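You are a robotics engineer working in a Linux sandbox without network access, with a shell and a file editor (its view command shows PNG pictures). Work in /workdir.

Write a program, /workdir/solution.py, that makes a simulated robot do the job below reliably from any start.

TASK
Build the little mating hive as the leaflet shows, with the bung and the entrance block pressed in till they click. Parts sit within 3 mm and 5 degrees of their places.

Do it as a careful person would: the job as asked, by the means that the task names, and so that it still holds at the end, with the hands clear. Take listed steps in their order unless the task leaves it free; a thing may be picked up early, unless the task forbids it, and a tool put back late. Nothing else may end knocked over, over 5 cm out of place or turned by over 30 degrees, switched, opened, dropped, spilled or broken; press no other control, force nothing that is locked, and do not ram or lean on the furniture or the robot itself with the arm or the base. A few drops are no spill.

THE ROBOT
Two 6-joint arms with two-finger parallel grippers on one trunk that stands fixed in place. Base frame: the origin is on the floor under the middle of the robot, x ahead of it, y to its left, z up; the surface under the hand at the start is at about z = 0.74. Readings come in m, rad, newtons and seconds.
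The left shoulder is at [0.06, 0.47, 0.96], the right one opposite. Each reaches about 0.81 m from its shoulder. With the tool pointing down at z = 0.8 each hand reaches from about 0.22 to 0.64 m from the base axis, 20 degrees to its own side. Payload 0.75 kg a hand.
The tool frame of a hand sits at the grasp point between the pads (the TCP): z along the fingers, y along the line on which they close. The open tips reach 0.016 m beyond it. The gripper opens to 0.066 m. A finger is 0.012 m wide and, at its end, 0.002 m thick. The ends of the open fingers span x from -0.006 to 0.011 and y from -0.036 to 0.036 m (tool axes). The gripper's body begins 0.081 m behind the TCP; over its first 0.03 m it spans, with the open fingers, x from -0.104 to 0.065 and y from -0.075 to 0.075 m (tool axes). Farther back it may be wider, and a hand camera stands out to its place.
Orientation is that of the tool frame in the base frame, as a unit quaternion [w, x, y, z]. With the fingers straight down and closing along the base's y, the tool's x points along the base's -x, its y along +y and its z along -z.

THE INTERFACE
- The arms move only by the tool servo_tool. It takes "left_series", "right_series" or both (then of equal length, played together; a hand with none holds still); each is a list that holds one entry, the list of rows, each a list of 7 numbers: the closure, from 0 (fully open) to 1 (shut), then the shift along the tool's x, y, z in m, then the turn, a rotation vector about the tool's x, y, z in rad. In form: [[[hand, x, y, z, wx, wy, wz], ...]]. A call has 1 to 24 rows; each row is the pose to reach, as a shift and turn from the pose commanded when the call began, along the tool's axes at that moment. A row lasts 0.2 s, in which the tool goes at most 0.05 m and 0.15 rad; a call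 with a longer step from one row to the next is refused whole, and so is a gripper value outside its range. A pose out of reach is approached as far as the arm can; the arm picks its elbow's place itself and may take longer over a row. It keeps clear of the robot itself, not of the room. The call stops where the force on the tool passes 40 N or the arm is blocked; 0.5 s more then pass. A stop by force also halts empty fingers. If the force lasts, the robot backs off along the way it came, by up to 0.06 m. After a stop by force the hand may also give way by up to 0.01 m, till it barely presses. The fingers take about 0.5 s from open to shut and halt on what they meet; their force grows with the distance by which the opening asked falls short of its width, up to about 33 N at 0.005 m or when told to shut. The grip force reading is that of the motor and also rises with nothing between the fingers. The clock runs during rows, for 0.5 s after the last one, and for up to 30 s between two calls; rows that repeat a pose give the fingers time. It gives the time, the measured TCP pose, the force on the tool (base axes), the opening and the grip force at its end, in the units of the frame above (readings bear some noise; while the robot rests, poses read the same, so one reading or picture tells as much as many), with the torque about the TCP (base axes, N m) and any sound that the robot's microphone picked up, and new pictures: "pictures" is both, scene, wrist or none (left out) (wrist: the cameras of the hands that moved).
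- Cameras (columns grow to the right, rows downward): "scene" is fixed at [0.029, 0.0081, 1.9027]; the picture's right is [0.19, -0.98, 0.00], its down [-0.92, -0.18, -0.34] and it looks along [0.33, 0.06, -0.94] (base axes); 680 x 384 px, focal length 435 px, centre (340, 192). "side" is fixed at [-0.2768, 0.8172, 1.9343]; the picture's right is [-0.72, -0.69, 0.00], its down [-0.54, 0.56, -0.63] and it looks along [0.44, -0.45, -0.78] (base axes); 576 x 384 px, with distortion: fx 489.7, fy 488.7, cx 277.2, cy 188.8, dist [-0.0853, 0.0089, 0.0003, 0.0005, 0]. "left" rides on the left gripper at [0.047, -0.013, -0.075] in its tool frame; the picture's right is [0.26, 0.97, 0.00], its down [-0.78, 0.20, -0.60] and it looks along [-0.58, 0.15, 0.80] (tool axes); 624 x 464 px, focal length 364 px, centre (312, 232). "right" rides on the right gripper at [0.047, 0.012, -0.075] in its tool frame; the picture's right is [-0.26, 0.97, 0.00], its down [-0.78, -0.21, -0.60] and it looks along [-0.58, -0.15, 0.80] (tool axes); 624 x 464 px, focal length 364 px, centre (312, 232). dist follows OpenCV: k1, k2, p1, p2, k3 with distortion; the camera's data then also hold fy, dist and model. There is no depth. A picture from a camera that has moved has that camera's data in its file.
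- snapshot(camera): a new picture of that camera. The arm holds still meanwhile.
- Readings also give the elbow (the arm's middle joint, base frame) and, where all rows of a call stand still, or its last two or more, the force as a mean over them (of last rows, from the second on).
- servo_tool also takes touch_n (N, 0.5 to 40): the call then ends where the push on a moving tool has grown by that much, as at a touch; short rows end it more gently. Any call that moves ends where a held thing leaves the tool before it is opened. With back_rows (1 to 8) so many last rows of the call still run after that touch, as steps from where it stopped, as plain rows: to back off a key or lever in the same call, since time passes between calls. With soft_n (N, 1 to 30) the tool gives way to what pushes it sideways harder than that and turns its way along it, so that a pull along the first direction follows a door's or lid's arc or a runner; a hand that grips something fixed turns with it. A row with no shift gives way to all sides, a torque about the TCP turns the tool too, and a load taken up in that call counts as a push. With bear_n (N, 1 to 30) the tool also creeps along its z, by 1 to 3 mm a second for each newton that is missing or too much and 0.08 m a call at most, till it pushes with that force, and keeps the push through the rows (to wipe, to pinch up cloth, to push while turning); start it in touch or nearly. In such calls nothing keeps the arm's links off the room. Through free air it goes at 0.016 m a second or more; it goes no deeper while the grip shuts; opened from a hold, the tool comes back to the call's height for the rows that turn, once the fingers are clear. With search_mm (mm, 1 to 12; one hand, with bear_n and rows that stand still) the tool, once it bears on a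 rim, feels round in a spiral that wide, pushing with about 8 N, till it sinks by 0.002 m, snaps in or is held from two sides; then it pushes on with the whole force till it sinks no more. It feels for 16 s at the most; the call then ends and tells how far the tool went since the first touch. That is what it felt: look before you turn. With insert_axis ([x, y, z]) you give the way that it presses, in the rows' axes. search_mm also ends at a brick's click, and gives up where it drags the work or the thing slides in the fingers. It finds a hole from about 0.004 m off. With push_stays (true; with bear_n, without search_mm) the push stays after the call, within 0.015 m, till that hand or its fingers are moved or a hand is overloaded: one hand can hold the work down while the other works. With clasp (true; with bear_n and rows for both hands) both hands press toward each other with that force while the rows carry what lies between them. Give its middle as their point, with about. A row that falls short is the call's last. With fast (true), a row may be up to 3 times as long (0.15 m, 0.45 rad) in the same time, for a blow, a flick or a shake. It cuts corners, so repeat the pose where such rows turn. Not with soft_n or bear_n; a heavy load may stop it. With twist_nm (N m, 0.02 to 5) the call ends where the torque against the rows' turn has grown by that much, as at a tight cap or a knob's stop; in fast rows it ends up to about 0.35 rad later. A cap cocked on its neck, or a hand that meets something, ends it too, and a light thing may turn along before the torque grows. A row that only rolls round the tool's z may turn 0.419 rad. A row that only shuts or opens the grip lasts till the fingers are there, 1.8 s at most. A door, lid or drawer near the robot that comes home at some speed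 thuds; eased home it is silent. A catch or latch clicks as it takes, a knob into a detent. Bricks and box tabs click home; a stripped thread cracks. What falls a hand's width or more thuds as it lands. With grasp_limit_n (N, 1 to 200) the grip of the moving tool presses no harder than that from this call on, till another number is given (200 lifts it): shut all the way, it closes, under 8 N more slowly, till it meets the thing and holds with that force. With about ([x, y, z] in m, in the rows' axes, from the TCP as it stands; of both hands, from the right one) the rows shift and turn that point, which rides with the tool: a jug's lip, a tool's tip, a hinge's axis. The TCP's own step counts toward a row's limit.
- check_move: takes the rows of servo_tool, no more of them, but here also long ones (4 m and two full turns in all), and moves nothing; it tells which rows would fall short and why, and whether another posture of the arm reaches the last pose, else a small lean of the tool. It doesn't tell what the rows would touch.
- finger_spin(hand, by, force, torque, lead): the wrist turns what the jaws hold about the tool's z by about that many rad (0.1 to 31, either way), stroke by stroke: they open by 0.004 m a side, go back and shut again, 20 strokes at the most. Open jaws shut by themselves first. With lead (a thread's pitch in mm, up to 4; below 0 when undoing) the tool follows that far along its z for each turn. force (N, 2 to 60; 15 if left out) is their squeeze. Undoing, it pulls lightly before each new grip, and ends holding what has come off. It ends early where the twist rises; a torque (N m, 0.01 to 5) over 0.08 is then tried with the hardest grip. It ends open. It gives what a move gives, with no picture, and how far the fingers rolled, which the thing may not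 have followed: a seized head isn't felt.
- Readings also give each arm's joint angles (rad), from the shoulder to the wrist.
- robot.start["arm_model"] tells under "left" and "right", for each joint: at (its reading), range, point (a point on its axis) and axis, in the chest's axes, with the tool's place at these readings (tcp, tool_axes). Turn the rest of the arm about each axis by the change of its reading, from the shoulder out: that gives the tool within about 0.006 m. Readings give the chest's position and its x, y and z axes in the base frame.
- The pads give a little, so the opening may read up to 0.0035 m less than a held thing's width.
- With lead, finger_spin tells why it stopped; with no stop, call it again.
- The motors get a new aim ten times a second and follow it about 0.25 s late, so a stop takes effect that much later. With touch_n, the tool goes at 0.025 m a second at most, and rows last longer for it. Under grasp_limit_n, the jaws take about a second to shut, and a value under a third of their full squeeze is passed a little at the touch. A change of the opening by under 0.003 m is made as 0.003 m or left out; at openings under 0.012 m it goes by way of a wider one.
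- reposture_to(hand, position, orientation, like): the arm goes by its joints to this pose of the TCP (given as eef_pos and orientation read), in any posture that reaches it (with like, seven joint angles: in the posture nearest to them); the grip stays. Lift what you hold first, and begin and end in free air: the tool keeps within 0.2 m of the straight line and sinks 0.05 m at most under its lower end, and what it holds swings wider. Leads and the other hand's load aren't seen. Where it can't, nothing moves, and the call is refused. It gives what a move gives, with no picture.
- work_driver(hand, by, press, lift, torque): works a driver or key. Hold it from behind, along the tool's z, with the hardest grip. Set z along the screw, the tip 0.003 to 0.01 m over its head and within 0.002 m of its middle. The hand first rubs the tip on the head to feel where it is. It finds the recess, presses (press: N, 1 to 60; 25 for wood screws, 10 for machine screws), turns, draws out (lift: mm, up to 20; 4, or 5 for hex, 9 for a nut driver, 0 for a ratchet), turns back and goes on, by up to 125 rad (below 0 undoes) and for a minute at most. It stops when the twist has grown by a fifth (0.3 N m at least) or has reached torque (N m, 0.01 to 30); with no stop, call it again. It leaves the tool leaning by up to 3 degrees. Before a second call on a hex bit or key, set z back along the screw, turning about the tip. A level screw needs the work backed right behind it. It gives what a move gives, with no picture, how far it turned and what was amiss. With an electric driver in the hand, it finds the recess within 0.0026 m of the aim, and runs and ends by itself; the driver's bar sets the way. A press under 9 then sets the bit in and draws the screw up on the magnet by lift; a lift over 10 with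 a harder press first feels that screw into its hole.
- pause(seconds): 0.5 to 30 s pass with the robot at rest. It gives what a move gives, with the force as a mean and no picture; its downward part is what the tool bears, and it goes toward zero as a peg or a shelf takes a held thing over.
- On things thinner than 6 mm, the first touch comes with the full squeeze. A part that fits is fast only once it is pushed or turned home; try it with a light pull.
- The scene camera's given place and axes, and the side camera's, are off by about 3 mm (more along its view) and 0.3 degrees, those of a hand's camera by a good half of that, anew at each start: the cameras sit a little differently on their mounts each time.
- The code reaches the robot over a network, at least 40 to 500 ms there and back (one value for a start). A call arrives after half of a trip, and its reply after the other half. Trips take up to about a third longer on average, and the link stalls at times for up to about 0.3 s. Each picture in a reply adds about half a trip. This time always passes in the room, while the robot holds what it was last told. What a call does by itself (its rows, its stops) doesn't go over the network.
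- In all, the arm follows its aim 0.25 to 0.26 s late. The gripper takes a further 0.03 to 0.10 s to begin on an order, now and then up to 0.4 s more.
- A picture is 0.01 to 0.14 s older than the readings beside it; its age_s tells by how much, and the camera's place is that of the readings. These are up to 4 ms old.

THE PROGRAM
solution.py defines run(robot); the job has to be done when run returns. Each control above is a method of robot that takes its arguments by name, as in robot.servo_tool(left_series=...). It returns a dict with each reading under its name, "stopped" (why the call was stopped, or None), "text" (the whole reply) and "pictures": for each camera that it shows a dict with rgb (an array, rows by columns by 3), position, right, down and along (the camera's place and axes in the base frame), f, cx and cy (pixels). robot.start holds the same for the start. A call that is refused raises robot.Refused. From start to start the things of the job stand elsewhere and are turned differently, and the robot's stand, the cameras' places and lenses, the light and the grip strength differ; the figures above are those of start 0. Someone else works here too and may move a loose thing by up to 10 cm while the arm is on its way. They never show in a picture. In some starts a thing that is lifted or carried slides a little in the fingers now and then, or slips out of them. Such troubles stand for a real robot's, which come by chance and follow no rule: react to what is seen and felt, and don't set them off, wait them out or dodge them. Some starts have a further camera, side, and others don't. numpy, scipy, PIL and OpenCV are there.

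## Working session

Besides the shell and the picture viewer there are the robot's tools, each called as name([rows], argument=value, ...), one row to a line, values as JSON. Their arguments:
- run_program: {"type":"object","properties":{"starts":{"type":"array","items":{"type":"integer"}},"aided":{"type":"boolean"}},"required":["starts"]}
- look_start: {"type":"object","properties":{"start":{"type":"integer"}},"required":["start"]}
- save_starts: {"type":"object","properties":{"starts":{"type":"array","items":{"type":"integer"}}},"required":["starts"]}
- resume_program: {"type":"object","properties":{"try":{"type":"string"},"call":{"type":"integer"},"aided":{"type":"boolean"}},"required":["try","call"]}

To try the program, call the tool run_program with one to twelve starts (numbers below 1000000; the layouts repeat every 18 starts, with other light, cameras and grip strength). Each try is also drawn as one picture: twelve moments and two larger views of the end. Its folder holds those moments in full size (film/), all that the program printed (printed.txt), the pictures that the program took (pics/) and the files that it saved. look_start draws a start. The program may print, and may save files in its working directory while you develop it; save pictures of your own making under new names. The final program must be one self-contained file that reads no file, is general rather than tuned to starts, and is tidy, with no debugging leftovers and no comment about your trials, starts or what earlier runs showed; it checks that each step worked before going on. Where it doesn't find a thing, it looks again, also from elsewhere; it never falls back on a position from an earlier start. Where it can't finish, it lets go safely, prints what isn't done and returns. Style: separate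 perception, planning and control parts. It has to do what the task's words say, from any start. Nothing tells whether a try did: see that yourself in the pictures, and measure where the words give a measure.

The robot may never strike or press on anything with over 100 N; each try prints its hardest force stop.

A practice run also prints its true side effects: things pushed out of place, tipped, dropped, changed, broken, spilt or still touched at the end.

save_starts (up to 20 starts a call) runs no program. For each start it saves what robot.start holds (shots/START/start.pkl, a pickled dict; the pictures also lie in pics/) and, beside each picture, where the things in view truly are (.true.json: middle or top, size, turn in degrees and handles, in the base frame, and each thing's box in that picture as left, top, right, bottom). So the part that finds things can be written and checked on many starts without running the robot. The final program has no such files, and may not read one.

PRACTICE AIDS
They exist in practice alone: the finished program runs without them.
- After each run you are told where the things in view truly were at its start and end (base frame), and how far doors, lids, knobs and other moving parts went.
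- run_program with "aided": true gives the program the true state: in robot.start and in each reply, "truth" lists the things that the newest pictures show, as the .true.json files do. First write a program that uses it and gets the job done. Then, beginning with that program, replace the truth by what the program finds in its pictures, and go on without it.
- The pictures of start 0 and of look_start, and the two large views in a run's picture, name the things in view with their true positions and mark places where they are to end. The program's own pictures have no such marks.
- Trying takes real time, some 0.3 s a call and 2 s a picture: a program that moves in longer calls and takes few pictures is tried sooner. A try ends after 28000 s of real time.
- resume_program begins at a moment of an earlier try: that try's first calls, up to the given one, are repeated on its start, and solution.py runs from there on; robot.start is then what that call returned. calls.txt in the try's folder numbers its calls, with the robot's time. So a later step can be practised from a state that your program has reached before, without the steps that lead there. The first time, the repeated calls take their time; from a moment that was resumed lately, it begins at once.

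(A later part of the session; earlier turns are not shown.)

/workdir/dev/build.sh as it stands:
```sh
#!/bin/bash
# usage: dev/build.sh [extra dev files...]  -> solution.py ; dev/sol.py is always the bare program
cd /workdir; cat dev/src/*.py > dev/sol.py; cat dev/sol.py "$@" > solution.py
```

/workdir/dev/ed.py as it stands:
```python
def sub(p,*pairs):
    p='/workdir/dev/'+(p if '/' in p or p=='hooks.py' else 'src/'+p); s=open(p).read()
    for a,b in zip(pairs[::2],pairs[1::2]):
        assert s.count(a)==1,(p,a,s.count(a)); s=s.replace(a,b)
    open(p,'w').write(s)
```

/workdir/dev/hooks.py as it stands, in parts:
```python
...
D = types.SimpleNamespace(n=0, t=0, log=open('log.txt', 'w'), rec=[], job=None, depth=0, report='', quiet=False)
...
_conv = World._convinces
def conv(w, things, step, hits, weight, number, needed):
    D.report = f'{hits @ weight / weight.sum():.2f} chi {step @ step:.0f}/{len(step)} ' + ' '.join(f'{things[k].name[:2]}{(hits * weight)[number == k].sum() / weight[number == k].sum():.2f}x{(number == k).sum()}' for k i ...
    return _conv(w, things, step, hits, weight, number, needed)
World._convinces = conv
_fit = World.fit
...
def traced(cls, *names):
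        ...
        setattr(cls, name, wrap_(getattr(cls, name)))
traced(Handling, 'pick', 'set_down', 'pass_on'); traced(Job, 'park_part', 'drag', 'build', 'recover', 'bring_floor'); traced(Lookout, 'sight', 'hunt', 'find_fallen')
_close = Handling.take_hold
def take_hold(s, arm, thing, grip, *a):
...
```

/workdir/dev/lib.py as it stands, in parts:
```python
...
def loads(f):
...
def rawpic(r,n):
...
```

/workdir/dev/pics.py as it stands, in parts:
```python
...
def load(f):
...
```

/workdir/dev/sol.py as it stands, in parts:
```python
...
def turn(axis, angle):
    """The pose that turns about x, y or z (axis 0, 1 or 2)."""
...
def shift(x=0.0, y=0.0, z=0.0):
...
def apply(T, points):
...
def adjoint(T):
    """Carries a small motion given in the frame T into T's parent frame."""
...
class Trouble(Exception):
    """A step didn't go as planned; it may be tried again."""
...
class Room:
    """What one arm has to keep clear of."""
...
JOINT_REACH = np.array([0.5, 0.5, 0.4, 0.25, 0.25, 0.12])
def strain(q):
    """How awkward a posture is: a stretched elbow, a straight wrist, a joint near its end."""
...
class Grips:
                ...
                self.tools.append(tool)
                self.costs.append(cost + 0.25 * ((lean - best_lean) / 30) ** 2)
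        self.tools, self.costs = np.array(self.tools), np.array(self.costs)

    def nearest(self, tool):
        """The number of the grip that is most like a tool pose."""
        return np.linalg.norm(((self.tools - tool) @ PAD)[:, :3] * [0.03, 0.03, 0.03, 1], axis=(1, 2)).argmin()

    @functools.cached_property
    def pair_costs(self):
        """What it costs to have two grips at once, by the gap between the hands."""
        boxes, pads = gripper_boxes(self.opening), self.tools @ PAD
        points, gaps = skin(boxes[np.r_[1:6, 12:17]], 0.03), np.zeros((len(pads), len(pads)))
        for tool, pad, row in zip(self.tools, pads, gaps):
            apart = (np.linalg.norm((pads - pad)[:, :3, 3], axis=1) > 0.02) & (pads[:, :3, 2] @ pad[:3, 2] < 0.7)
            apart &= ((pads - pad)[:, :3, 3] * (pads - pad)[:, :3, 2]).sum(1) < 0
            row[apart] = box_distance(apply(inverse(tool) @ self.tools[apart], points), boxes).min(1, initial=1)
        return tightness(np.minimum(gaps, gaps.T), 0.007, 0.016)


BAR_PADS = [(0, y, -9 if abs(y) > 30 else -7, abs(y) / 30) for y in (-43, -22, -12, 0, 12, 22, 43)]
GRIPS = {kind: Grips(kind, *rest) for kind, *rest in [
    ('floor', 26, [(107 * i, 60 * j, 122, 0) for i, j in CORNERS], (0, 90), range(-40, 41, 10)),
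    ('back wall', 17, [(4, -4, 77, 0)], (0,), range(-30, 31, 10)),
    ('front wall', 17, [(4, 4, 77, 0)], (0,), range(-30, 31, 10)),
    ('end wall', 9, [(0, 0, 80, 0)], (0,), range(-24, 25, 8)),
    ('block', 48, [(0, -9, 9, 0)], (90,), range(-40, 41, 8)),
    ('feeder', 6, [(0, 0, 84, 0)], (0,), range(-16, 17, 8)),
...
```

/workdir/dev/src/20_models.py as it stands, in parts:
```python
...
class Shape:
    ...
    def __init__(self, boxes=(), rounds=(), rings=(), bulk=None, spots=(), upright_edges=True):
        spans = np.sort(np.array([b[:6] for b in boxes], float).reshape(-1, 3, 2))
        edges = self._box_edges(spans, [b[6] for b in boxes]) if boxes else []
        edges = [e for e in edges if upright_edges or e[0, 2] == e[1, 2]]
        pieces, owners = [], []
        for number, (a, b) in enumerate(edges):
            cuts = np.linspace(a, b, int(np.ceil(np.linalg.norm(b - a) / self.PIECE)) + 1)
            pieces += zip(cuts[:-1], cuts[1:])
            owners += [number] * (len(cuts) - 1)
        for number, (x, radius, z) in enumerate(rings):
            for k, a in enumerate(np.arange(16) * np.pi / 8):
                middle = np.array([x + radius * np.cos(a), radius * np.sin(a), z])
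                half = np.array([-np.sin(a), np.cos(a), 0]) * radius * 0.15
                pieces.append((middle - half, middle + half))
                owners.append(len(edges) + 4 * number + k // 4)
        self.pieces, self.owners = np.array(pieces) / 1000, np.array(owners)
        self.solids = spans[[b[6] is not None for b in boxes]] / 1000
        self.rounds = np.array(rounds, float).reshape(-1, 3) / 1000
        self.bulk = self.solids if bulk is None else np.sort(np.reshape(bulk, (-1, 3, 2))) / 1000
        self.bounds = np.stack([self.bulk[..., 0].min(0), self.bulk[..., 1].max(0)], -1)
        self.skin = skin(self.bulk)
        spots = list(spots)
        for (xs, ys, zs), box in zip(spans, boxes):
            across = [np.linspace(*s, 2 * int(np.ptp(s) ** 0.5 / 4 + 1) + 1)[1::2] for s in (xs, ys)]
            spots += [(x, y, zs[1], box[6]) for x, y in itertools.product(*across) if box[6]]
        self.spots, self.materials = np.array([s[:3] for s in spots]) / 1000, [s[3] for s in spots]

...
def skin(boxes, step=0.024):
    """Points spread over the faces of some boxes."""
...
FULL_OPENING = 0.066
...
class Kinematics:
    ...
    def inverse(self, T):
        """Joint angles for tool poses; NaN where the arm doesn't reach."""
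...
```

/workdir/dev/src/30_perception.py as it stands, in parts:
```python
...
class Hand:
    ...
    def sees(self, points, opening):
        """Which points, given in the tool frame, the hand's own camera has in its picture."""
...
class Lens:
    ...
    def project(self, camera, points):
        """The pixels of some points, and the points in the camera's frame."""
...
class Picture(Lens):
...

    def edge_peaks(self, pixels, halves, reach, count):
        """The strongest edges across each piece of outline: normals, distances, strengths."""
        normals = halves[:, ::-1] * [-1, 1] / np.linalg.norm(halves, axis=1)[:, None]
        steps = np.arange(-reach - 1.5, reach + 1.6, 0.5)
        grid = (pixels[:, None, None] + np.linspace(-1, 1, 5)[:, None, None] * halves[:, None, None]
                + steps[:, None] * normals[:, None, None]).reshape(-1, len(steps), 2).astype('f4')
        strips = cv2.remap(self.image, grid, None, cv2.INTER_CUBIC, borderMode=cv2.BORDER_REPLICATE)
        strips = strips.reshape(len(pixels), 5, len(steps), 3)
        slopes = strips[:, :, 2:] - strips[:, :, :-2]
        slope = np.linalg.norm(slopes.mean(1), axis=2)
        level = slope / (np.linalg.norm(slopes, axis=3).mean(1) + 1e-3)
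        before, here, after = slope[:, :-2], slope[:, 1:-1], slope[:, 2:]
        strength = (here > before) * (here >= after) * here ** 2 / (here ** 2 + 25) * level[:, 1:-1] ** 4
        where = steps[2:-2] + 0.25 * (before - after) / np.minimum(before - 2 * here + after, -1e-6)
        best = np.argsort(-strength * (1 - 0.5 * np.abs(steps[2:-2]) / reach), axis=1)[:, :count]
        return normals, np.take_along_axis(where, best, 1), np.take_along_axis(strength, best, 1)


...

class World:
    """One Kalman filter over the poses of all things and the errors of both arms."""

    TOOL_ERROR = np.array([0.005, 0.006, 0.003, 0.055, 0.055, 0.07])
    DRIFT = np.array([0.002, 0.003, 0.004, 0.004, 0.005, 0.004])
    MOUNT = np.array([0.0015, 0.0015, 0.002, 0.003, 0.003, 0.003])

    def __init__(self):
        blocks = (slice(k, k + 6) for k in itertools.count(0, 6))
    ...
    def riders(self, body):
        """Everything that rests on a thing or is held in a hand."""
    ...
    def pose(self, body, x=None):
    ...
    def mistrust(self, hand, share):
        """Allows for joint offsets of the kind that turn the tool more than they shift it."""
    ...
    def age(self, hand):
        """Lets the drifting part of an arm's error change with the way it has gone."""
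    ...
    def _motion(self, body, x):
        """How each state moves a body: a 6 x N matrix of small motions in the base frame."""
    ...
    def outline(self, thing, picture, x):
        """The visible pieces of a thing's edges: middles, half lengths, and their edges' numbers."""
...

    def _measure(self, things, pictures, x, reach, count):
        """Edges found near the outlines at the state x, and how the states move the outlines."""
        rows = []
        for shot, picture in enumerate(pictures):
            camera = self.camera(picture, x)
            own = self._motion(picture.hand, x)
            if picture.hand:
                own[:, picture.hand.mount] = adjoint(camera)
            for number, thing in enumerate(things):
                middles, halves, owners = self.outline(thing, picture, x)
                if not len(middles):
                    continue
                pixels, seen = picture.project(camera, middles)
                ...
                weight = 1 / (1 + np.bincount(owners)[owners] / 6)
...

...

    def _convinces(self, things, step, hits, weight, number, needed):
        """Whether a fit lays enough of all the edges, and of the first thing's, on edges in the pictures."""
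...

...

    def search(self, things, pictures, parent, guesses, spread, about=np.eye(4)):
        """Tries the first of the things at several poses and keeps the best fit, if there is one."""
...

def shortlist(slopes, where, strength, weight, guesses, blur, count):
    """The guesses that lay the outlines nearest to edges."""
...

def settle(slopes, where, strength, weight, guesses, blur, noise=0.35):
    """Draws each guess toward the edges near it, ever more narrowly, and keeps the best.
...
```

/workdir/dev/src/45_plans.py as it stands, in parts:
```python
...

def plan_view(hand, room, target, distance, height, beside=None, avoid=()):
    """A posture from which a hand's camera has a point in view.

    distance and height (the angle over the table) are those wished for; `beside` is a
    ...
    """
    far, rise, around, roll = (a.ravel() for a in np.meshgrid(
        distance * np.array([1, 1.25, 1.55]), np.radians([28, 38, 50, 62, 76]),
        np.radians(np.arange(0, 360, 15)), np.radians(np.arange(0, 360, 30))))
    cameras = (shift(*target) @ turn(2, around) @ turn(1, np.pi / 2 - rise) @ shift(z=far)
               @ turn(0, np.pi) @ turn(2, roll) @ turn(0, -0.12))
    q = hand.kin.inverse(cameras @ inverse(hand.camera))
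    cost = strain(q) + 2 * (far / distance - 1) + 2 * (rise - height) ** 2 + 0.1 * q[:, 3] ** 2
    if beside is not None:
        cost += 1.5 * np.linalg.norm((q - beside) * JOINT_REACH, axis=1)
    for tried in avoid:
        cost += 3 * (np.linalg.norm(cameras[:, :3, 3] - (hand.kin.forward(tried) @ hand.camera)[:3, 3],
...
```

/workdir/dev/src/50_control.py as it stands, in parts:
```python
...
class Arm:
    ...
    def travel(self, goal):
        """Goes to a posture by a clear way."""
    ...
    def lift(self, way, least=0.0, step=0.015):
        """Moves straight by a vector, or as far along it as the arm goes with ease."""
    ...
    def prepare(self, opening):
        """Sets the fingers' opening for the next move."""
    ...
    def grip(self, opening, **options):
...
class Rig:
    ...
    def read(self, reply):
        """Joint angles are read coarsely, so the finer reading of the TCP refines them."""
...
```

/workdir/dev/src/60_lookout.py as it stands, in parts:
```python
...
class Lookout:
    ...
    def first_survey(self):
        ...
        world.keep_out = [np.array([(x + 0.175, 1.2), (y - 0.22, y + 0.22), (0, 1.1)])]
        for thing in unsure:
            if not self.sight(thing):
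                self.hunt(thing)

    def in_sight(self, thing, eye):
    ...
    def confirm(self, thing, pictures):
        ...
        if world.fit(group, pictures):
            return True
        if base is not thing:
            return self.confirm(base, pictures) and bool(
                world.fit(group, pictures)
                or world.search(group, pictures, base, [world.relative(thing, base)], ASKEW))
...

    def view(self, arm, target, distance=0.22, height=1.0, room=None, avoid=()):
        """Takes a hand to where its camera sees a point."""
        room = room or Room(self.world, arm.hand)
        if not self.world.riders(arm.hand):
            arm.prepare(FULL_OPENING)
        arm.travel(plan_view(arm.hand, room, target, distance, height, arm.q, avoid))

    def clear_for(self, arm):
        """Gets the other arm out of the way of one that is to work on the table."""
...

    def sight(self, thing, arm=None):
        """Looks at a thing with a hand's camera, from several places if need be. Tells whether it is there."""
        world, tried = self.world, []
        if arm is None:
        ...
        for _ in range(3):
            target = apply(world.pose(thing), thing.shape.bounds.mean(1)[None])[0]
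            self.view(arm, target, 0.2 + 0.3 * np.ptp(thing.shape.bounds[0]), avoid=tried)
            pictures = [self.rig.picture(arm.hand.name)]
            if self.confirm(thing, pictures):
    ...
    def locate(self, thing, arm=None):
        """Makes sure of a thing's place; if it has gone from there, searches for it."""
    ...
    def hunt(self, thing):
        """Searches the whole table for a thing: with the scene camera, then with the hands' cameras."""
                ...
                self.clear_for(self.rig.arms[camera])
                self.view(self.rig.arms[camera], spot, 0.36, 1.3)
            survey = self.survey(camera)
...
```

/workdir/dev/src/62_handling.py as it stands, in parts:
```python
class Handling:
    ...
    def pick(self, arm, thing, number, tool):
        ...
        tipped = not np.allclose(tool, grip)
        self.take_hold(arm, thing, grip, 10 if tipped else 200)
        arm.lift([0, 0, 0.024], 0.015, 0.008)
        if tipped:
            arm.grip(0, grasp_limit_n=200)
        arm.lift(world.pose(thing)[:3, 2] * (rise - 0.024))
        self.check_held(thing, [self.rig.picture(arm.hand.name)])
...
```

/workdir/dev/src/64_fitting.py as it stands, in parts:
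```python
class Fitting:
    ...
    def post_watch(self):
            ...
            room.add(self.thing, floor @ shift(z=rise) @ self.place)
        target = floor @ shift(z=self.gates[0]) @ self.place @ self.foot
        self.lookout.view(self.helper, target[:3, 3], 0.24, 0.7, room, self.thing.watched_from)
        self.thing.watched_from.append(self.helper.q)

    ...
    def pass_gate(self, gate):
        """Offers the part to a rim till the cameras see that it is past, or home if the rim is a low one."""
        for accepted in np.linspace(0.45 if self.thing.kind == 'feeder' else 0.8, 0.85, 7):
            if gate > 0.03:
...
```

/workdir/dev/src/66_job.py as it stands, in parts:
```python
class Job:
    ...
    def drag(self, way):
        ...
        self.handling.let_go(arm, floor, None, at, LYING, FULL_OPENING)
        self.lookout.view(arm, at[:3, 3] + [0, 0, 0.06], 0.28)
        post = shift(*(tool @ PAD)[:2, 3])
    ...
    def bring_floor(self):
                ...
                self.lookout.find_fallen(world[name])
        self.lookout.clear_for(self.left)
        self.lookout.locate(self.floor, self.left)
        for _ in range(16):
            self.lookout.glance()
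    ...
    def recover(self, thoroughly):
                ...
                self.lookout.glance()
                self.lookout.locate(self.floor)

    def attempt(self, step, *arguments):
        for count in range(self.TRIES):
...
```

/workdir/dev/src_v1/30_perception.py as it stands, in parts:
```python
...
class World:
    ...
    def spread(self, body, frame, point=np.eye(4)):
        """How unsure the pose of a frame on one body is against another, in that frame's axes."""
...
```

```bash
cd /workdir/dev; python - <<'E'
s=open('src/30_perception.py').read()
a=s.index("    def _measure(self");b=s.index("    def _convinces(")
s=s[:a]+'''    def _trace(self, things, pictures, x, root):
        """The outlines in the pictures at the state x, and how the columns of root move them."""
        rows = []
        for shot, picture in enumerate(pictures):
            camera = self.camera(picture, x)
            own = self._motion(picture.hand, x)
            if picture.hand:
                own[:, picture.hand.mount] = adjoint(camera)
            for number, thing in enumerate(things):
                middles, halves, owners = self.outline(thing, picture, x)
                pixels, seen = picture.project(camera, middles)
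                pull = np.eye(3)[:2] - seen[:, :2, None] / seen[:, 2:, None] * [0, 0, 1]
                pull = pull * picture.focal / seen[:, 2:, None] @ camera[:3, :3].T
                flow = np.concatenate([pull, np.cross(middles[:, None], pull)], 2)
                rows.append((pixels, picture.project(camera, middles + halves)[0] - pixels,
                             flow @ ((self._motion(thing, x) - own) @ root),
                             1 / (1 + np.bincount(owners)[owners] / 6),
                             np.full(len(middles), number), np.full(len(middles), shot)))
        return Trace(pictures, *map(np.concatenate, zip(*rows)))

    def _refine(self, things, pictures, root, z, reach, scatter):
        """Draws a guess, in units of root, on to the edges near the outlines."""
        for stage in range(5):
            trace = self._trace(things, pictures, self.x + root @ z, root)
            if len(trace.weight) < 10:
                return None
            slopes, where, strength = trace.edges(reach)
            basis = trace.basis()
            guesses = (z @ basis)[None]
            if stage < 2 and reach > 4:
                guesses = np.r_[guesses, guesses + scatter * self.random.normal(size=(4 * reach, basis.shape[1]))]
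            step, information, hits = settle(slopes @ basis, where + (slopes @ z)[:, None], strength,
                                              trace.weight, guesses, min(reach / 4, 4))
            moved = np.percentile(np.abs(slopes @ (basis @ step - z)), 90)
            z, reach = basis @ step, 8 if moved > 4 else 4
            if moved < 0.5:
                break
        return Match(trace, root @ basis, step, information, hits)

    def fit(self, things, pictures, needed=0.69):
        """Fits the things' edges to the pictures and returns how much speaks for the fit, or 0.

        Guesses drawn from the filter's doubt are improved side by side; the filter
        takes up the best one if it is plausible and matches well.
        """
        values, vectors = np.linalg.eigh(self.P)
        root = vectors[:, values > 1e-13] * np.sqrt(values[values > 1e-13])
        trace = self._trace(things, pictures, self.x, root)
        if len(trace.weight) < 10:
            return 0.0
        doubt = np.percentile(np.linalg.norm(trace.flow, axis=(1, 2)), 75)
        starts = [(np.zeros(root.shape[1]), int(min(2 * doubt + 4, 30)), 1)]
        if doubt > 5:
            starts += [(z, 10, 3 / doubt) for z in trace.rough_guesses(self.random)]
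        matches = [match for start in starts if (match := self._refine(things, pictures, root, *start))]
        if not matches:
            return 0.0
        best = max(matches, key=lambda match: match.score)
        agreeing = [p for k, p in enumerate(pictures) if best.share(best.trace.shot == k, 0) >= 0.5]
        if 0 < len(agreeing) < len(np.unique(best.trace.shot)):
            return self.fit(things, agreeing, needed)
        if not self._convinces(things, best, needed):
            return 0.0
        self.x = self.x + best.spread @ best.step
        self.P = self.P - best.spread @ (np.eye(len(best.step)) - np.linalg.inv(best.information)) @ best.spread.T
        return best.score

'''+s[b:]
a=s.index("    def _convinces(");b=s.index("    def search(")
s=s[:a]+'''    def _convinces(self, things, match, needed):
        """Whether a fit lays enough of all the edges, and of the first thing's, on edges in the pictures."""
        def share(members):
            return match.share(np.array([thing in members for thing in things])[match.trace.number])

        shares = share(things), max(share(things[:1]), share(things[:1] + self.riders(things[0])))
        return min(shares) > needed - 0.07 and max(shares) > needed and match.is_plausible()

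'''+s[b:]
a=s.index("def shortlist(");b=s.index("def settle(")
s=s[:a]+s[b:]
a=s.index("class World:")
s=s[:a]+'''class Trace:
    """Pieces of outline in some pictures: where they lie, how they run, and how the doubts move them."""

    def __init__(self, pictures, pixels, halves, flow, weight, number, shot):
        self.pictures, self.pixels, self.halves, self.flow = pictures, pixels, halves, flow
        self.weight, self.number, self.shot = weight, number, shot
        self.normals = halves[:, ::-1] * [-1, 1] / np.linalg.norm(halves, axis=1)[:, None]
        self.slopes = (self.normals[:, None] @ flow)[:, 0]

    def basis(self):
        """The directions of doubt that the pictures can tell about."""
        gains, basis = np.linalg.eigh(self.slopes.T @ (self.slopes * self.weight[:, None]))
        return basis[:, gains > min(0.02, gains[-1] / 2)][:, -24:]

    def edges(self, reach):
        """For each piece: its motion across itself, and the distances and strengths of the edges near it."""
        found = [self.pictures[k].edge_peaks(self.pixels[self.shot == k], self.halves[self.shot == k],
                                             self.normals[self.shot == k], reach) for k in np.unique(self.shot)]
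        return (self.slopes, *map(np.concatenate, zip(*found)))

    def rough_guesses(self, random, count=3):
        """Searches far and wide for ways to bring the outlines near edges that run like them."""
        basis = self.basis()
        total = np.cumsum(self.weight)
        some = np.searchsorted(total, (np.arange(160) + 0.5) / 160 * total[-1])
        flow = (self.flow[some] @ basis).reshape(-1, basis.shape[1]).astype('f4')
        heading = np.round(np.arctan2(*self.normals[some].T[::-1]) / np.pi * 12).astype(int) % 12
        guesses = random.normal(size=(6000, basis.shape[1]))
        for blur, keep, scatter in ((5, 60, 0.3), (4, 40, 0.15), (3, 30, 0.07), (2.5, 30, 0)):
            places = (guesses.astype('f4') @ flow.T).reshape(len(guesses), -1, 2) + self.pixels[some]
            score = -0.5 * (guesses ** 2).sum(1)
            for k in np.unique(self.shot[some]):
                own = self.shot[some] == k
                gaps = self.pictures[k].edge_gap(places[:, own], heading[own])
                score += np.exp(-0.5 * (gaps / blur) ** 2).sum(1) * min(total[-1], 160) / 160 * 2
            order = np.argsort(-score)
            lines = (order[:keep, None] if len(guesses) == 6000 else
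                     np.array([order[order // 60 == k][:1] for k in range(len(guesses) // 60)]))
            best = guesses[lines[np.argsort(-score[lines[:, 0]])[:keep], 0]]
            guesses = best[:, None] + scatter * random.normal(size=(keep, 60, basis.shape[1])) * (np.arange(60) > 0)[:, None]
            guesses = guesses.reshape(-1, basis.shape[1])
        chosen = []
        for guess in best:
            if all(np.percentile(np.abs(flow @ (guess - other)), 75) > 4 for other in chosen):
                chosen.append(guess)
        return np.array(chosen[:count]) @ basis.T


class Match:
    """A step, in units of a spread of states, and how well it lays each piece of a trace on an edge."""

    def __init__(self, trace, spread, step, information, hits):
        self.trace, self.spread, self.step, self.information, self.hits = trace, spread, step, information, hits
        self.score = max((2 * hits - 1) @ trace.weight - 0.1 * step @ step, 1e-3)

    def share(self, pieces, doubt=0.3):
        weight = self.trace.weight * pieces
        return self.hits @ weight / (weight.sum() + doubt + 1e-9)

    def is_plausible(self):
        return self.step @ self.step < 25 + 3 * len(self.step)


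'''+s[a:]
open('src/30_perception.py','w').write(s)
from ed import sub
sub('30_perception.py','''    def edge_peaks(self, pixels, halves, reach, count):
        """The strongest edges across each piece of outline: normals, distances, strengths."""
        normals = halves[:, ::-1] * [-1, 1] / np.linalg.norm(halves, axis=1)[:, None]
''','''    @functools.cached_property
    def gaps(self):
        """For each of twelve headings, every pixel's distance to the nearest edge that faces that way."""
        image = cv2.GaussianBlur(self.image, (0, 0), 0.9)
        gx, gy = (cv2.Sobel(image, -1, *order, scale=1 / 4) for order in ((1, 0), (0, 1)))
        doubled = ((gx + 1j * gy) ** 2).sum(-1)
        slope, heading = np.abs(doubled) ** 0.5, np.angle(doubled) / 2
        along = [np.int16(8 * slope * f(heading)) for f in (np.cos, np.sin)]
        edges = cv2.Canny(*along, 8 * 7, 8 * 14, L2gradient=True) > 0
        return np.array([cv2.distanceTransform((~edges | (np.cos(2 * heading - k * np.pi / 6) < 0.85)).astype('u1'),
                                               cv2.DIST_L2, 3) for k in range(12)])

    def edge_gap(self, pixels, headings):
        cells = np.clip(pixels + 0.5, 0, self.size - 1).astype(int)
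        return self.gaps[headings, cells[..., 1], cells[..., 0]]

    def edge_peaks(self, pixels, halves, normals, reach):
        """The distances and strengths of the strongest edges across each piece of outline."""
''',"/ reach), axis=1)[:, :count]","/ reach), axis=1)[:, :2 + reach // 4]",
"return normals, np.take_along_axis(where","return np.take_along_axis(where")
s=open('hooks.py').read()
a=s.index("def conv(");b=s.index("World._convinces = conv")
s=s[:a]+'''def conv(w, things, m, needed):
    hits, weight, number, step = m.hits, m.trace.weight, m.trace.number, m.step
    D.report = f'{hits @ weight / weight.sum():.2f} chi {step @ step:.0f}/{len(step)} ' + ' '.join(f'{things[k].name[:2]}{m.share(number == k, 0):.2f}x{(number == k).sum()}' for k in np.unique(number) if (number == k).sum() > 15 or k == 0)
    if len(m.trace.pictures) > 1: D.report += ' |' + ''.join(f' {m.share(m.trace.shot == k, 0):.2f}x{(m.trace.shot == k).sum()}' for k in range(2))
    return _conv(w, things, m, needed)
'''+s[b:]
open('hooks.py','w').write(s)
E
./build.sh; python t_cal.py
```

```text
25 | 123 | right | 143 [  46   15  -15 -134   -3   10] 0.6s | 142 [  46   15  -15 -134   -3   10] 0.6s | 142 [  46   15  -15 -134   -3   10] 0.7s
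25 | 125 | right | 120 [  45    8   -3 -135  -17    9] 0.6s | 121 [  45    8   -3 -135  -17    9] 0.6s | 119 [  45    8   -3 -135  -17   10] 0.6s
25 | 127 | right | 120 [  47   -3   18 -124  -44    5] 0.5s | 118 [  47   -3   18 -124  -44    5] 0.5s | 121 [  46   -3   18 -124  -44    5] 0.5s
25 | 133 | right | 140 [  45   16  -17 -132   -2    7] 0.7s | 139 [  45   16  -17 -132   -2    7] 0.6s | 140 [  45   16  -17 -132   -2    8] 0.7s
25 | 135 | right | 119 [  45   10   -7 -137  -15   10] 0.6s | 119 [  45   10   -7 -137  -15   10] 0.5s | 119 [  45   10   -7 -137  -15   10] 0.5s
25 | 137 | right | 115 [  47   -2   16 -124  -43    4] 0.5s | 115 [  47   -2   16 -124  -43    4] 0.5s | 115 [  47   -2   16 -124  -43    4] 0.5s
25 | 139 | right | 110 [  45   11   -8 -138  -13   11] 0.6s | 108 [  46   11   -7 -138  -14   12] 0.5s | 108 [  45   11   -8 -139  -13   12] 0.5s
25 | 141 | right | 108 [  42   22  -26 -131   11   -5] 0.5s | 109 [  42   22  -26 -131   12   -5] 0.5s | 109 [  42   22  -25 -131   11   -4] 0.5s
25 | 143 | right | 114 [  45   23  -23 -130   10    0] 0.6s | 114 [  45   23  -23 -130   10   -1] 0.6s | 114 [  45   23  -23 -130   10    0] 0.5s
26 | 195 | right | 155 [ 41  -6  14 -81 -16 -19] 0.5s | 154 [ 41  -6  14 -81 -16 -19] 0.6s | 154 [ 41  -6  14 -81 -16 -19] 0.6s
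26 | 197 | right | 99 [ 42  -5  10 -79 -11 -19] 0.6s | 99 [ 42  -5  10 -79 -11 -19] 0.6s | 99 [ 42  -5  10 -80 -11 -19] 0.6s
```

```bash
cd /workdir/dev; python - <<'E'
s=open('src/30_perception.py').read()
a=s.index("    def rough_guesses(");b=s.index("class Match:")
s=s[:a]+'''    def rough_guesses(self, random, count=3):
        """Searches far and wide for ways to bring the outlines near edges that run like them."""
        basis, total = self.basis(), np.cumsum(self.weight)
        some = np.searchsorted(total, (np.arange(160) + 0.5) / 160 * total[-1])
        flow, shot = (self.flow[some] @ basis).astype('f4'), self.shot[some]
        heading = np.round(np.arctan2(*self.normals[some].T[::-1]) / np.pi * 12).astype(int) % 12

        def scores(guesses, blur):
            places = np.tensordot(guesses.astype('f4'), flow, (-1, -1)) + self.pixels[some].astype('f4')
            gaps = np.concatenate([self.pictures[k].edge_gap(places[..., shot == k, :], heading[shot == k])
                                   for k in np.unique(shot)], -1)
            return 2 * min(total[-1], 160) * np.exp(-0.5 * (gaps / blur) ** 2).mean(-1) - 0.5 * (guesses ** 2).sum(-1)

        guesses = random.normal(size=(6000, basis.shape[1]))
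        guesses = guesses[np.argsort(-scores(guesses, 5))[:60]]
        for blur, scatter in ((4, 0.3), (3, 0.15), (2.5, 0.07)):
            brood = np.r_[guesses[None], guesses + scatter * random.normal(size=(60, *guesses.shape))]
            score = scores(brood, blur)
            guesses = brood[score.argmax(0), np.arange(len(guesses))][np.argsort(-score.max(0))[:35]]
        chosen = []
        for guess in guesses:
            if all(np.percentile(np.abs(flow @ (guess - other)), 75) > 4 for other in chosen):
                chosen.append(guess)
        return np.array(chosen[:count]) @ basis.T


'''+s[b:]
open('src/30_perception.py','w').write(s)
E
./build.sh; cat > t_seq.py <<'E'
from lib import *
_c=World._convinces
def conv(w,things,m,needed):
    print('   share %.2f chi %.0f/%d'%(m.share(m.trace.weight>0),m.step@m.step,len(m.step)),end=' ');return _c(w,things,m,needed)
World._convinces=conv
r=rundir(24,25);w=loads(r+'/w0123.pkl');h=w.hands['right']
w.x[h.offset]=0;w.P[h.offset]=0;w.P[:,h.offset]=0;w.mistrust(h,1)
for n in (123,125,127,133,135,137,139,141,143):
    v=loads(r+'/w%04d.pkl'%n);h.q=v.hands['right'].q;w.age(h)
    m=w.fit([w['floor']],[Picture(load(rawpic(r,n)),h)]);print(n,np.round(h.q,2).tolist(),np.round(w.x[h.offset]*1e3),np.round(w.x[h.drift]*1e3),w.x[h.mount]*1e3,w.pose(w['floor'])[:2,3]*1e3)
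E
python t_seq.py; python t_cal.py | cut -c1-120 | head -4
```

```text
   share 0.91 chi 13/6 123 [0.92, 0.61, 1.3, 0.85, 0.83, 0.54] [  47.   31.  -45. -142.    8.   23.] [-0.  1. -1. -1. -2. -0.] [ 0.8  0.   1.6 -0.5 -0.1 -0.5] [399.  161.5]
   share 0.92 chi 7/6 125 [0.85, 0.64, 1.23, 1.05, 0.7, 1.52] [  45.   30.  -42. -147.    5.   25.] [-1.  0. -1. -3. -4. -0.] [ 1.2 -1.1  0.7  0.1  3.2  1.9] [398.4 160.8]
   share 0.92 chi 6/6 127 [0.74, 0.73, 1.22, 1.13, 0.67, 2.59] [  44.   26.  -36. -144.   -1.   21.] [-1. -2. -1. -2. -6.  0.] [ 1.9 -1.2  1.   0.9  2.4  1. ] [398.5 160.7]
   share 0.89 chi 3/6 133 [0.91, 0.59, 1.31, 0.86, 0.84, 0.53] [  44.   26.  -34. -143.    1.   20.] [-0.  1.  1.  2.  1. -2.] [ 1.9 -1.3  1.1  1.5  2.7  1.3] [398.5 160.6]
   share 0.92 chi 4/6 135 [0.86, 0.63, 1.25, 1.05, 0.69, 1.52] [  43.   25.  -34. -143.    2.   18.] [-0.  0. -1. -3. -2.  1.] [ 2.  -1.4  1.1  0.9  3.4  1.8] [398.5 160.4]
   share 0.91 chi 4/6 137 [0.74, 0.72, 1.24, 1.15, 0.66, 2.59] [  43.   23.  -32. -142.   -1.   16.] [-0. -2. -1. -1. -5. -1.] [ 2.1 -1.6  1.4  1.1  2.9  1.4] [398.5 160.3]
   share 0.91 chi 8/6 139 [0.85, 0.69, 1.14, 0.92, 0.72, 1.95] [  42.   22.  -30. -141.    1.   14.] [ 1.  2. -3. -2.  1.  1.] [ 2.2 -1.9  1.4  1.2  2.8  1.3] [398.5 159.9]
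   share 0.95 chi 3/6 141 [0.94, 0.62, 1.19, 0.78, 0.78, 1.2] [  42.   22.  -28. -141.    2.   13.] [ 1.  3. -2. -2.  4. -1.] [ 2.2 -2.   1.6  1.5  2.7  1.3] [398.4 159.7]
   share 0.91 chi 13/6 143 [1.01, 0.55, 1.28, 0.36, 0.89, -0.06] [  41.   21.  -25. -136.    3.    7.] [-1.  3. -1.  2.  8. -6.] [ 2.  -1.8  1.6  0.5  2.9  1.5] [398.4 159.1]
25 | 123 | right | 143 [  46   15  -15 -134   -3   10] 0.6s | 142 [  46   15  -15 -134   -3   10] 0.5s | 143 [  46   15 
25 | 125 | right | 121 [  45    8   -3 -135  -17    9] 0.5s | 122 [  45    8   -3 -135  -17    9] 0.5s | 123 [  45    8 
25 | 127 | right | 119 [  47   -3   18 -124  -44    5] 0.5s | 119 [  46   -3   18 -123  -43    5] 0.4s | 120 [  47   -3 
25 | 133 | right | 139 [  45   16  -17 -132   -2    8] 0.5s | 140 [  45   16  -17 -132   -2    8] 0.5s | 140 [  45   16 
```

```bash
cd /workdir/dev; python - <<'E'
from ed import sub
sub('45_plans.py','''def plan_view(hand, room, target, distance, height, beside=None, avoid=()):
    """A posture from which a hand's camera has a point in view.
''','''def plan_view(hand, room, points, distance, height, beside, avoid, opening):
    """A posture from which a hand's camera has some points in view, past its own fingers.
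''','''    far, rise, around, roll = (a.ravel() for a in np.meshgrid(
        distance * np.array([1, 1.25, 1.55]), np.radians([28, 38, 50, 62, 76]),
        np.radians(np.arange(0, 360, 15)), np.radians(np.arange(0, 360, 30))))
    cameras = (shift(*target) @ turn(2, around) @ turn(1, np.pi / 2 - rise) @ shift(z=far)
               @ turn(0, np.pi) @ turn(2, roll) @ turn(0, -0.12))
    q = hand.kin.inverse(cameras @ inverse(hand.camera))
    cost = strain(q) + 2 * (far / distance - 1) + 2 * (rise - height) ** 2 + 0.1 * q[:, 3] ** 2
    if beside is not None:
        cost += 1.5 * np.linalg.norm((q - beside) * JOINT_REACH, axis=1)
''','''    far, rise, around, roll, nod = (a.ravel() for a in np.meshgrid(
        distance * np.array([1, 1.25, 1.55]), np.radians([28, 38, 50, 62, 76]),
        np.radians(np.arange(0, 360, 15)), np.radians(np.arange(0, 360, 30)), [-0.12, -0.3]))
    cameras = (shift(*points.mean(0)) @ turn(2, around) @ turn(1, np.pi / 2 - rise) @ shift(z=far)
               @ turn(0, np.pi) @ turn(2, roll) @ turn(0, nod))
    tools = cameras @ inverse(hand.camera)
    q = hand.kin.inverse(tools)
    seen = hand.sees(apply(inverse(tools), points).reshape(-1, 3), opening).reshape(len(q), -1)
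    cost = (strain(q) + 2 * (far / distance - 1) + 2 * (rise - height) ** 2 + 0.1 * q[:, 3] ** 2 - nod
            + 3 * (1 - seen.mean(1)) + 1.5 * np.linalg.norm((q - beside) * JOINT_REACH, axis=1))
''')
sub('20_models.py',"        self.skin = skin(self.bulk)\n","        self.skin, self.corners = skin(self.bulk), np.array(list(itertools.product(*self.bounds)))\n")
sub('60_lookout.py','''    def view(self, arm, target, distance=0.22, height=1.0, room=None, avoid=()):
        """Takes a hand to where its camera sees a point."""
        room = room or Room(self.world, arm.hand)
        if not self.world.riders(arm.hand):
            arm.prepare(FULL_OPENING)
        arm.travel(plan_view(arm.hand, room, target, distance, height, arm.q, avoid))
''','''    def view(self, arm, points, distance, height=1.0, room=None, avoid=()):
        """Takes a hand to where its camera sees some points."""
        opening = arm.hand.opening
        if not self.world.riders(arm.hand):
            arm.prepare(opening := FULL_OPENING)
        room = room or Room(self.world, arm.hand, opening=opening)
        arm.travel(plan_view(arm.hand, room, points, distance, height, arm.q, avoid, opening))

    def view_thing(self, arm, thing, avoid=()):
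        points = apply(self.world.pose(thing), thing.shape.corners)
        points = points.mean(0) + 0.7 * (points - points.mean(0))
        self.view(arm, points, 0.2 + 0.3 * np.ptp(thing.shape.bounds[0]), avoid=avoid)
''',
'''    def sight(self, thing, arm=None):
        """Looks at a thing with a hand's camera, from several places if need be. Tells whether it is there."""
        world, tried = self.world, []''','''    def sight(self, thing, arm=None, tried=None):
        """Looks at a thing with a hand's camera, from several places if need be. Tells whether it is there."""
        world, tried = self.world, [] if tried is None else tried''',
'''            target = apply(world.pose(thing), thing.shape.bounds.mean(1)[None])[0]
            self.view(arm, target, 0.2 + 0.3 * np.ptp(thing.shape.bounds[0]), avoid=tried)
''','''            self.view_thing(arm, thing, tried)
            tried.append(arm.q)
''','''                return True
            tried.append(arm.q)
        return False
''','''                return True
        return False
''',
"self.view(self.rig.arms[camera], spot, 0.36, 1.3)","self.view(self.rig.arms[camera], np.array([spot]), 0.36, 1.3)",
'''        for thing in unsure:
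            if not self.sight(thing):
                self.hunt(thing)
''','''        self.calibrate(0)
        for thing in unsure:
            if not self.sight(thing):
                self.hunt(thing)

    def calibrate(self, share):
        """Has each hand look at the floor from two places, to learn how far its arm is out of true."""
        floor = self.world['floor']
        for arm in reversed(self.rig.arms.values()):
            self.world.mistrust(arm.hand, share)
            self.clear_for(arm)
            tried = []
            if not all(self.sight(floor, arm, tried) for _ in range(2)):
                self.world.mistrust(arm.hand, 0.7)
                self.hunt(floor)
                raise Trouble(f'the {arm.hand.name} camera does not find the floor where it should be')
''')
sub('64_fitting.py','''        target = floor @ shift(z=self.gates[0]) @ self.place @ self.foot
        self.lookout.view(self.helper, target[:3, 3], 0.24, 0.7, room, self.thing.watched_from)
''','''        outline = self.thing.shape.corners * [1.15, 1.15, 0] + np.tile([[0, 0, -0.02], [0, 0, 0.025]], (4, 1))
        points = apply(floor @ shift(z=self.gates[0]) @ self.place @ self.foot, outline)
        self.lookout.view(self.helper, points, 0.24, 0.7, room, self.thing.watched_from)
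''',"np.linspace(0.45 if self.thing.kind == 'feeder' else 0.8, 0.85, 7)","np.linspace(0.45 if self.thing.kind == 'feeder' else 0.8, 0.85, 6)")
sub('66_job.py',"self.lookout.view(arm, at[:3, 3] + [0, 0, 0.06], 0.28)","self.lookout.view_thing(arm, floor)",
"""                self.lookout.locate(self.floor)

    def attempt""","""                self.lookout.calibrate(0.15)

    def attempt""",
"""        self.lookout.clear_for(self.left)
        self.lookout.locate(self.floor, self.left)
""","")
sub('62_handling.py','''        self.take_hold(arm, thing, grip, 10 if tipped else 200)
        arm.lift([0, 0, 0.024], 0.015, 0.008)
        if tipped:
            arm.grip(0, grasp_limit_n=200)
''','''        self.take_hold(arm, thing, grip, 4 if tipped else 200)
        clear = arm.pose[2, 3] + 0.026
        arm.lift([0, 0, 0.028], 0.015, 0.008)
        if tipped:
            for _ in range(2):
                if arm.pose[2, 3] < clear - 0.002:
                    arm.lift([0, 0, clear + 0.002 - arm.pose[2, 3]], step=0.008)
            arm.grip(0, grasp_limit_n=200)
''',"(rise - 0.024))","(rise - 0.028))")
sub('hooks.py',"traced(Lookout, 'sight', 'hunt', 'find_fallen')","traced(Lookout, 'sight', 'hunt', 'find_fallen', 'calibrate')")
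E
grep -n "TROUBLE\|FAIL" ../runs/024_start27/log.txt | grep -v s-FAIL | cut -c1-140; sed -n '1,/STATION/p' ../runs/024_start31/log.txt | grep -E "park_part|drag|TROUBLE|set_down|FAIL" | grep -v s-FAIL | cut -c1-100 | tr '\n' ';' | sed 's/  */ /g'
```

```text
40:57 107s     FAIL bung [57] 0.37 chi 4/5 bu0.37x40 
73:116 211s   FAIL floor [115, 116] 0.54 chi 7/11 fl0.54x465 
76:116 211s   TROUBLE in build the hive is not seen
81:123 220s   FAIL floor [122, 123] 0.66 chi 11/11 fl0.66x255 
84:123 220s   TROUBLE in build the hive is not seen
89:134 248s    FAIL floor [134] 0.33 chi 4/6 fl0.33x448 
137:203 336s    FAIL left wall [202, 203] 0.52 chi 52/20 le0.84x31 fl0.39x187 ba0.82x58 
138:203 336s    FAIL floor [202, 203] 0.68 chi 48/20 fl0.64x191 ba0.92x57 le0.53x33 
236:353 521s    FAIL feeder [352, 353] 0.57 chi 14/5 fe0.57x48 
254:370 541s    FAIL excluder [370] 0.53 chi 20/24 ex0.56x73 ho0.37x139 fr0.54x90 fr0.58x52 fr0.62x40 fr0.89x16 
255:370 541s    FAIL holder [370] 0.47 chi 24/24 ho0.26x156 ex0.58x65 fr0.47x87 fr0.55x47 fr0.63x40 fr0.92x18 
313:471 674s    FAIL frame 1 [470, 471] 0.66 chi 4/9 fr0.66x121 
347:521 745s   FAIL frame 2 [520, 521] 0.69 chi 1/8 fr0.69x124 
395:596 833s    FAIL frame 3 [595, 596] 0.69 chi 1/8 fr0.69x141 
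465:695 964s    FAIL floor [694, 695] 0.60 chi 5/9 fl0.74x19 ba0.87x43 fr0.51x17 fr0.54x19 fr0.40x19 
490:735 1016s    FAIL bung [734, 735] 0.69 chi 1/6 bu0.69x38 
509:758 1042s    FAIL roof [758] 0.43 chi 16/6 ro0.43x153 
512:760 1047s    FAIL roof [760] 0.69 chi 8/5 ro0.69x65 
515:760 1047s    TROUBLE in pick the roof is not under the hand
524:768 1060s    FAIL roof [768] 0.68 chi 12/5 ro0.68x81 
527:768 1060s    TROUBLE in pick the roof is not under the hand
539:784 1098s    FAIL roof [784] 0.62 chi 7/5 ro0.62x84 
550:813 1146s   FAIL roof [812, 813] 0.67 chi 4/11 ro0.67x199 
564:823 1156s    FAIL roof [822, 823] 0.68 chi 2/11 ro0.68x180 
8 29s FAIL floor [8] 0.39 chi 6/6 fl0.39x393 ;11 34s park_part crown;23 54s set_down left crown;31 62s park_part feeder;34 72s FAIL feeder [34] 0.59 chi 8/6 fe0.59x70 ;47 87s set_down right feeder;55 96s park_part feeder;59 109s FAIL feeder [59] 0.25 chi 8/6 fe0.25x73 ;70 123s set_down left feeder;79 138s park_part block;94 162s set_down left block;104 181s park_part bung;117 204s set_down right bung;125 212s drag;146 257s drag;161 287s drag;177 322s drag;189 340s drag;201 357s drag;214 373s drag;227 390s drag;239 406s drag;254 424s drag;267 441s drag;
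```

```bash
cd /workdir/dev; python ov.py 24 27 3 760 768 784 812 813 521; sed -n '1,/STATION/p' ../runs/024_start31/log.txt | grep -E "glance" | cut -c1-60 | tail -12 | tr '\n' ';'
```

```text
104 181s   glance floor 0.49 ~5/-0, rack 0.60 ~0/-0, holder ;125 212s   glance floor 0.52 ~2/-0, rack 0.60 ~0/-0, holder ;146 257s   glance floor 0.48 ~8/1, holder 0.71 ~0/-0, bung 0;161 287s   glance floor 0.50 ~8/2, holder 0.71 ~0/-0, bung 0;177 322s   glance floor 0.52 ~7/1, rack 0.58 ~0/-0, holder 0;189 340s   glance rack 0.59 ~0/-0, holder 0.71 ~0/-0, feeder;201 357s   glance rack 0.58 ~3/-0, holder 0.71 ~0/-0, feeder;214 373s   glance rack 0.58 ~0/-0, holder 0.71 ~0/-0, feeder;227 390s   glance rack 0.58 ~0/-0, holder 0.71 ~0/-0, feeder;239 406s   glance rack 0.58 ~0/-0, holder 0.71 ~0/-0, feeder;254 424s   glance rack 0.58 ~3/-0, holder 0.71 ~0/-0, feeder;267 441s   glance rack 0.58 ~6/-0, holder 0.71 ~0/-0, feeder;
```

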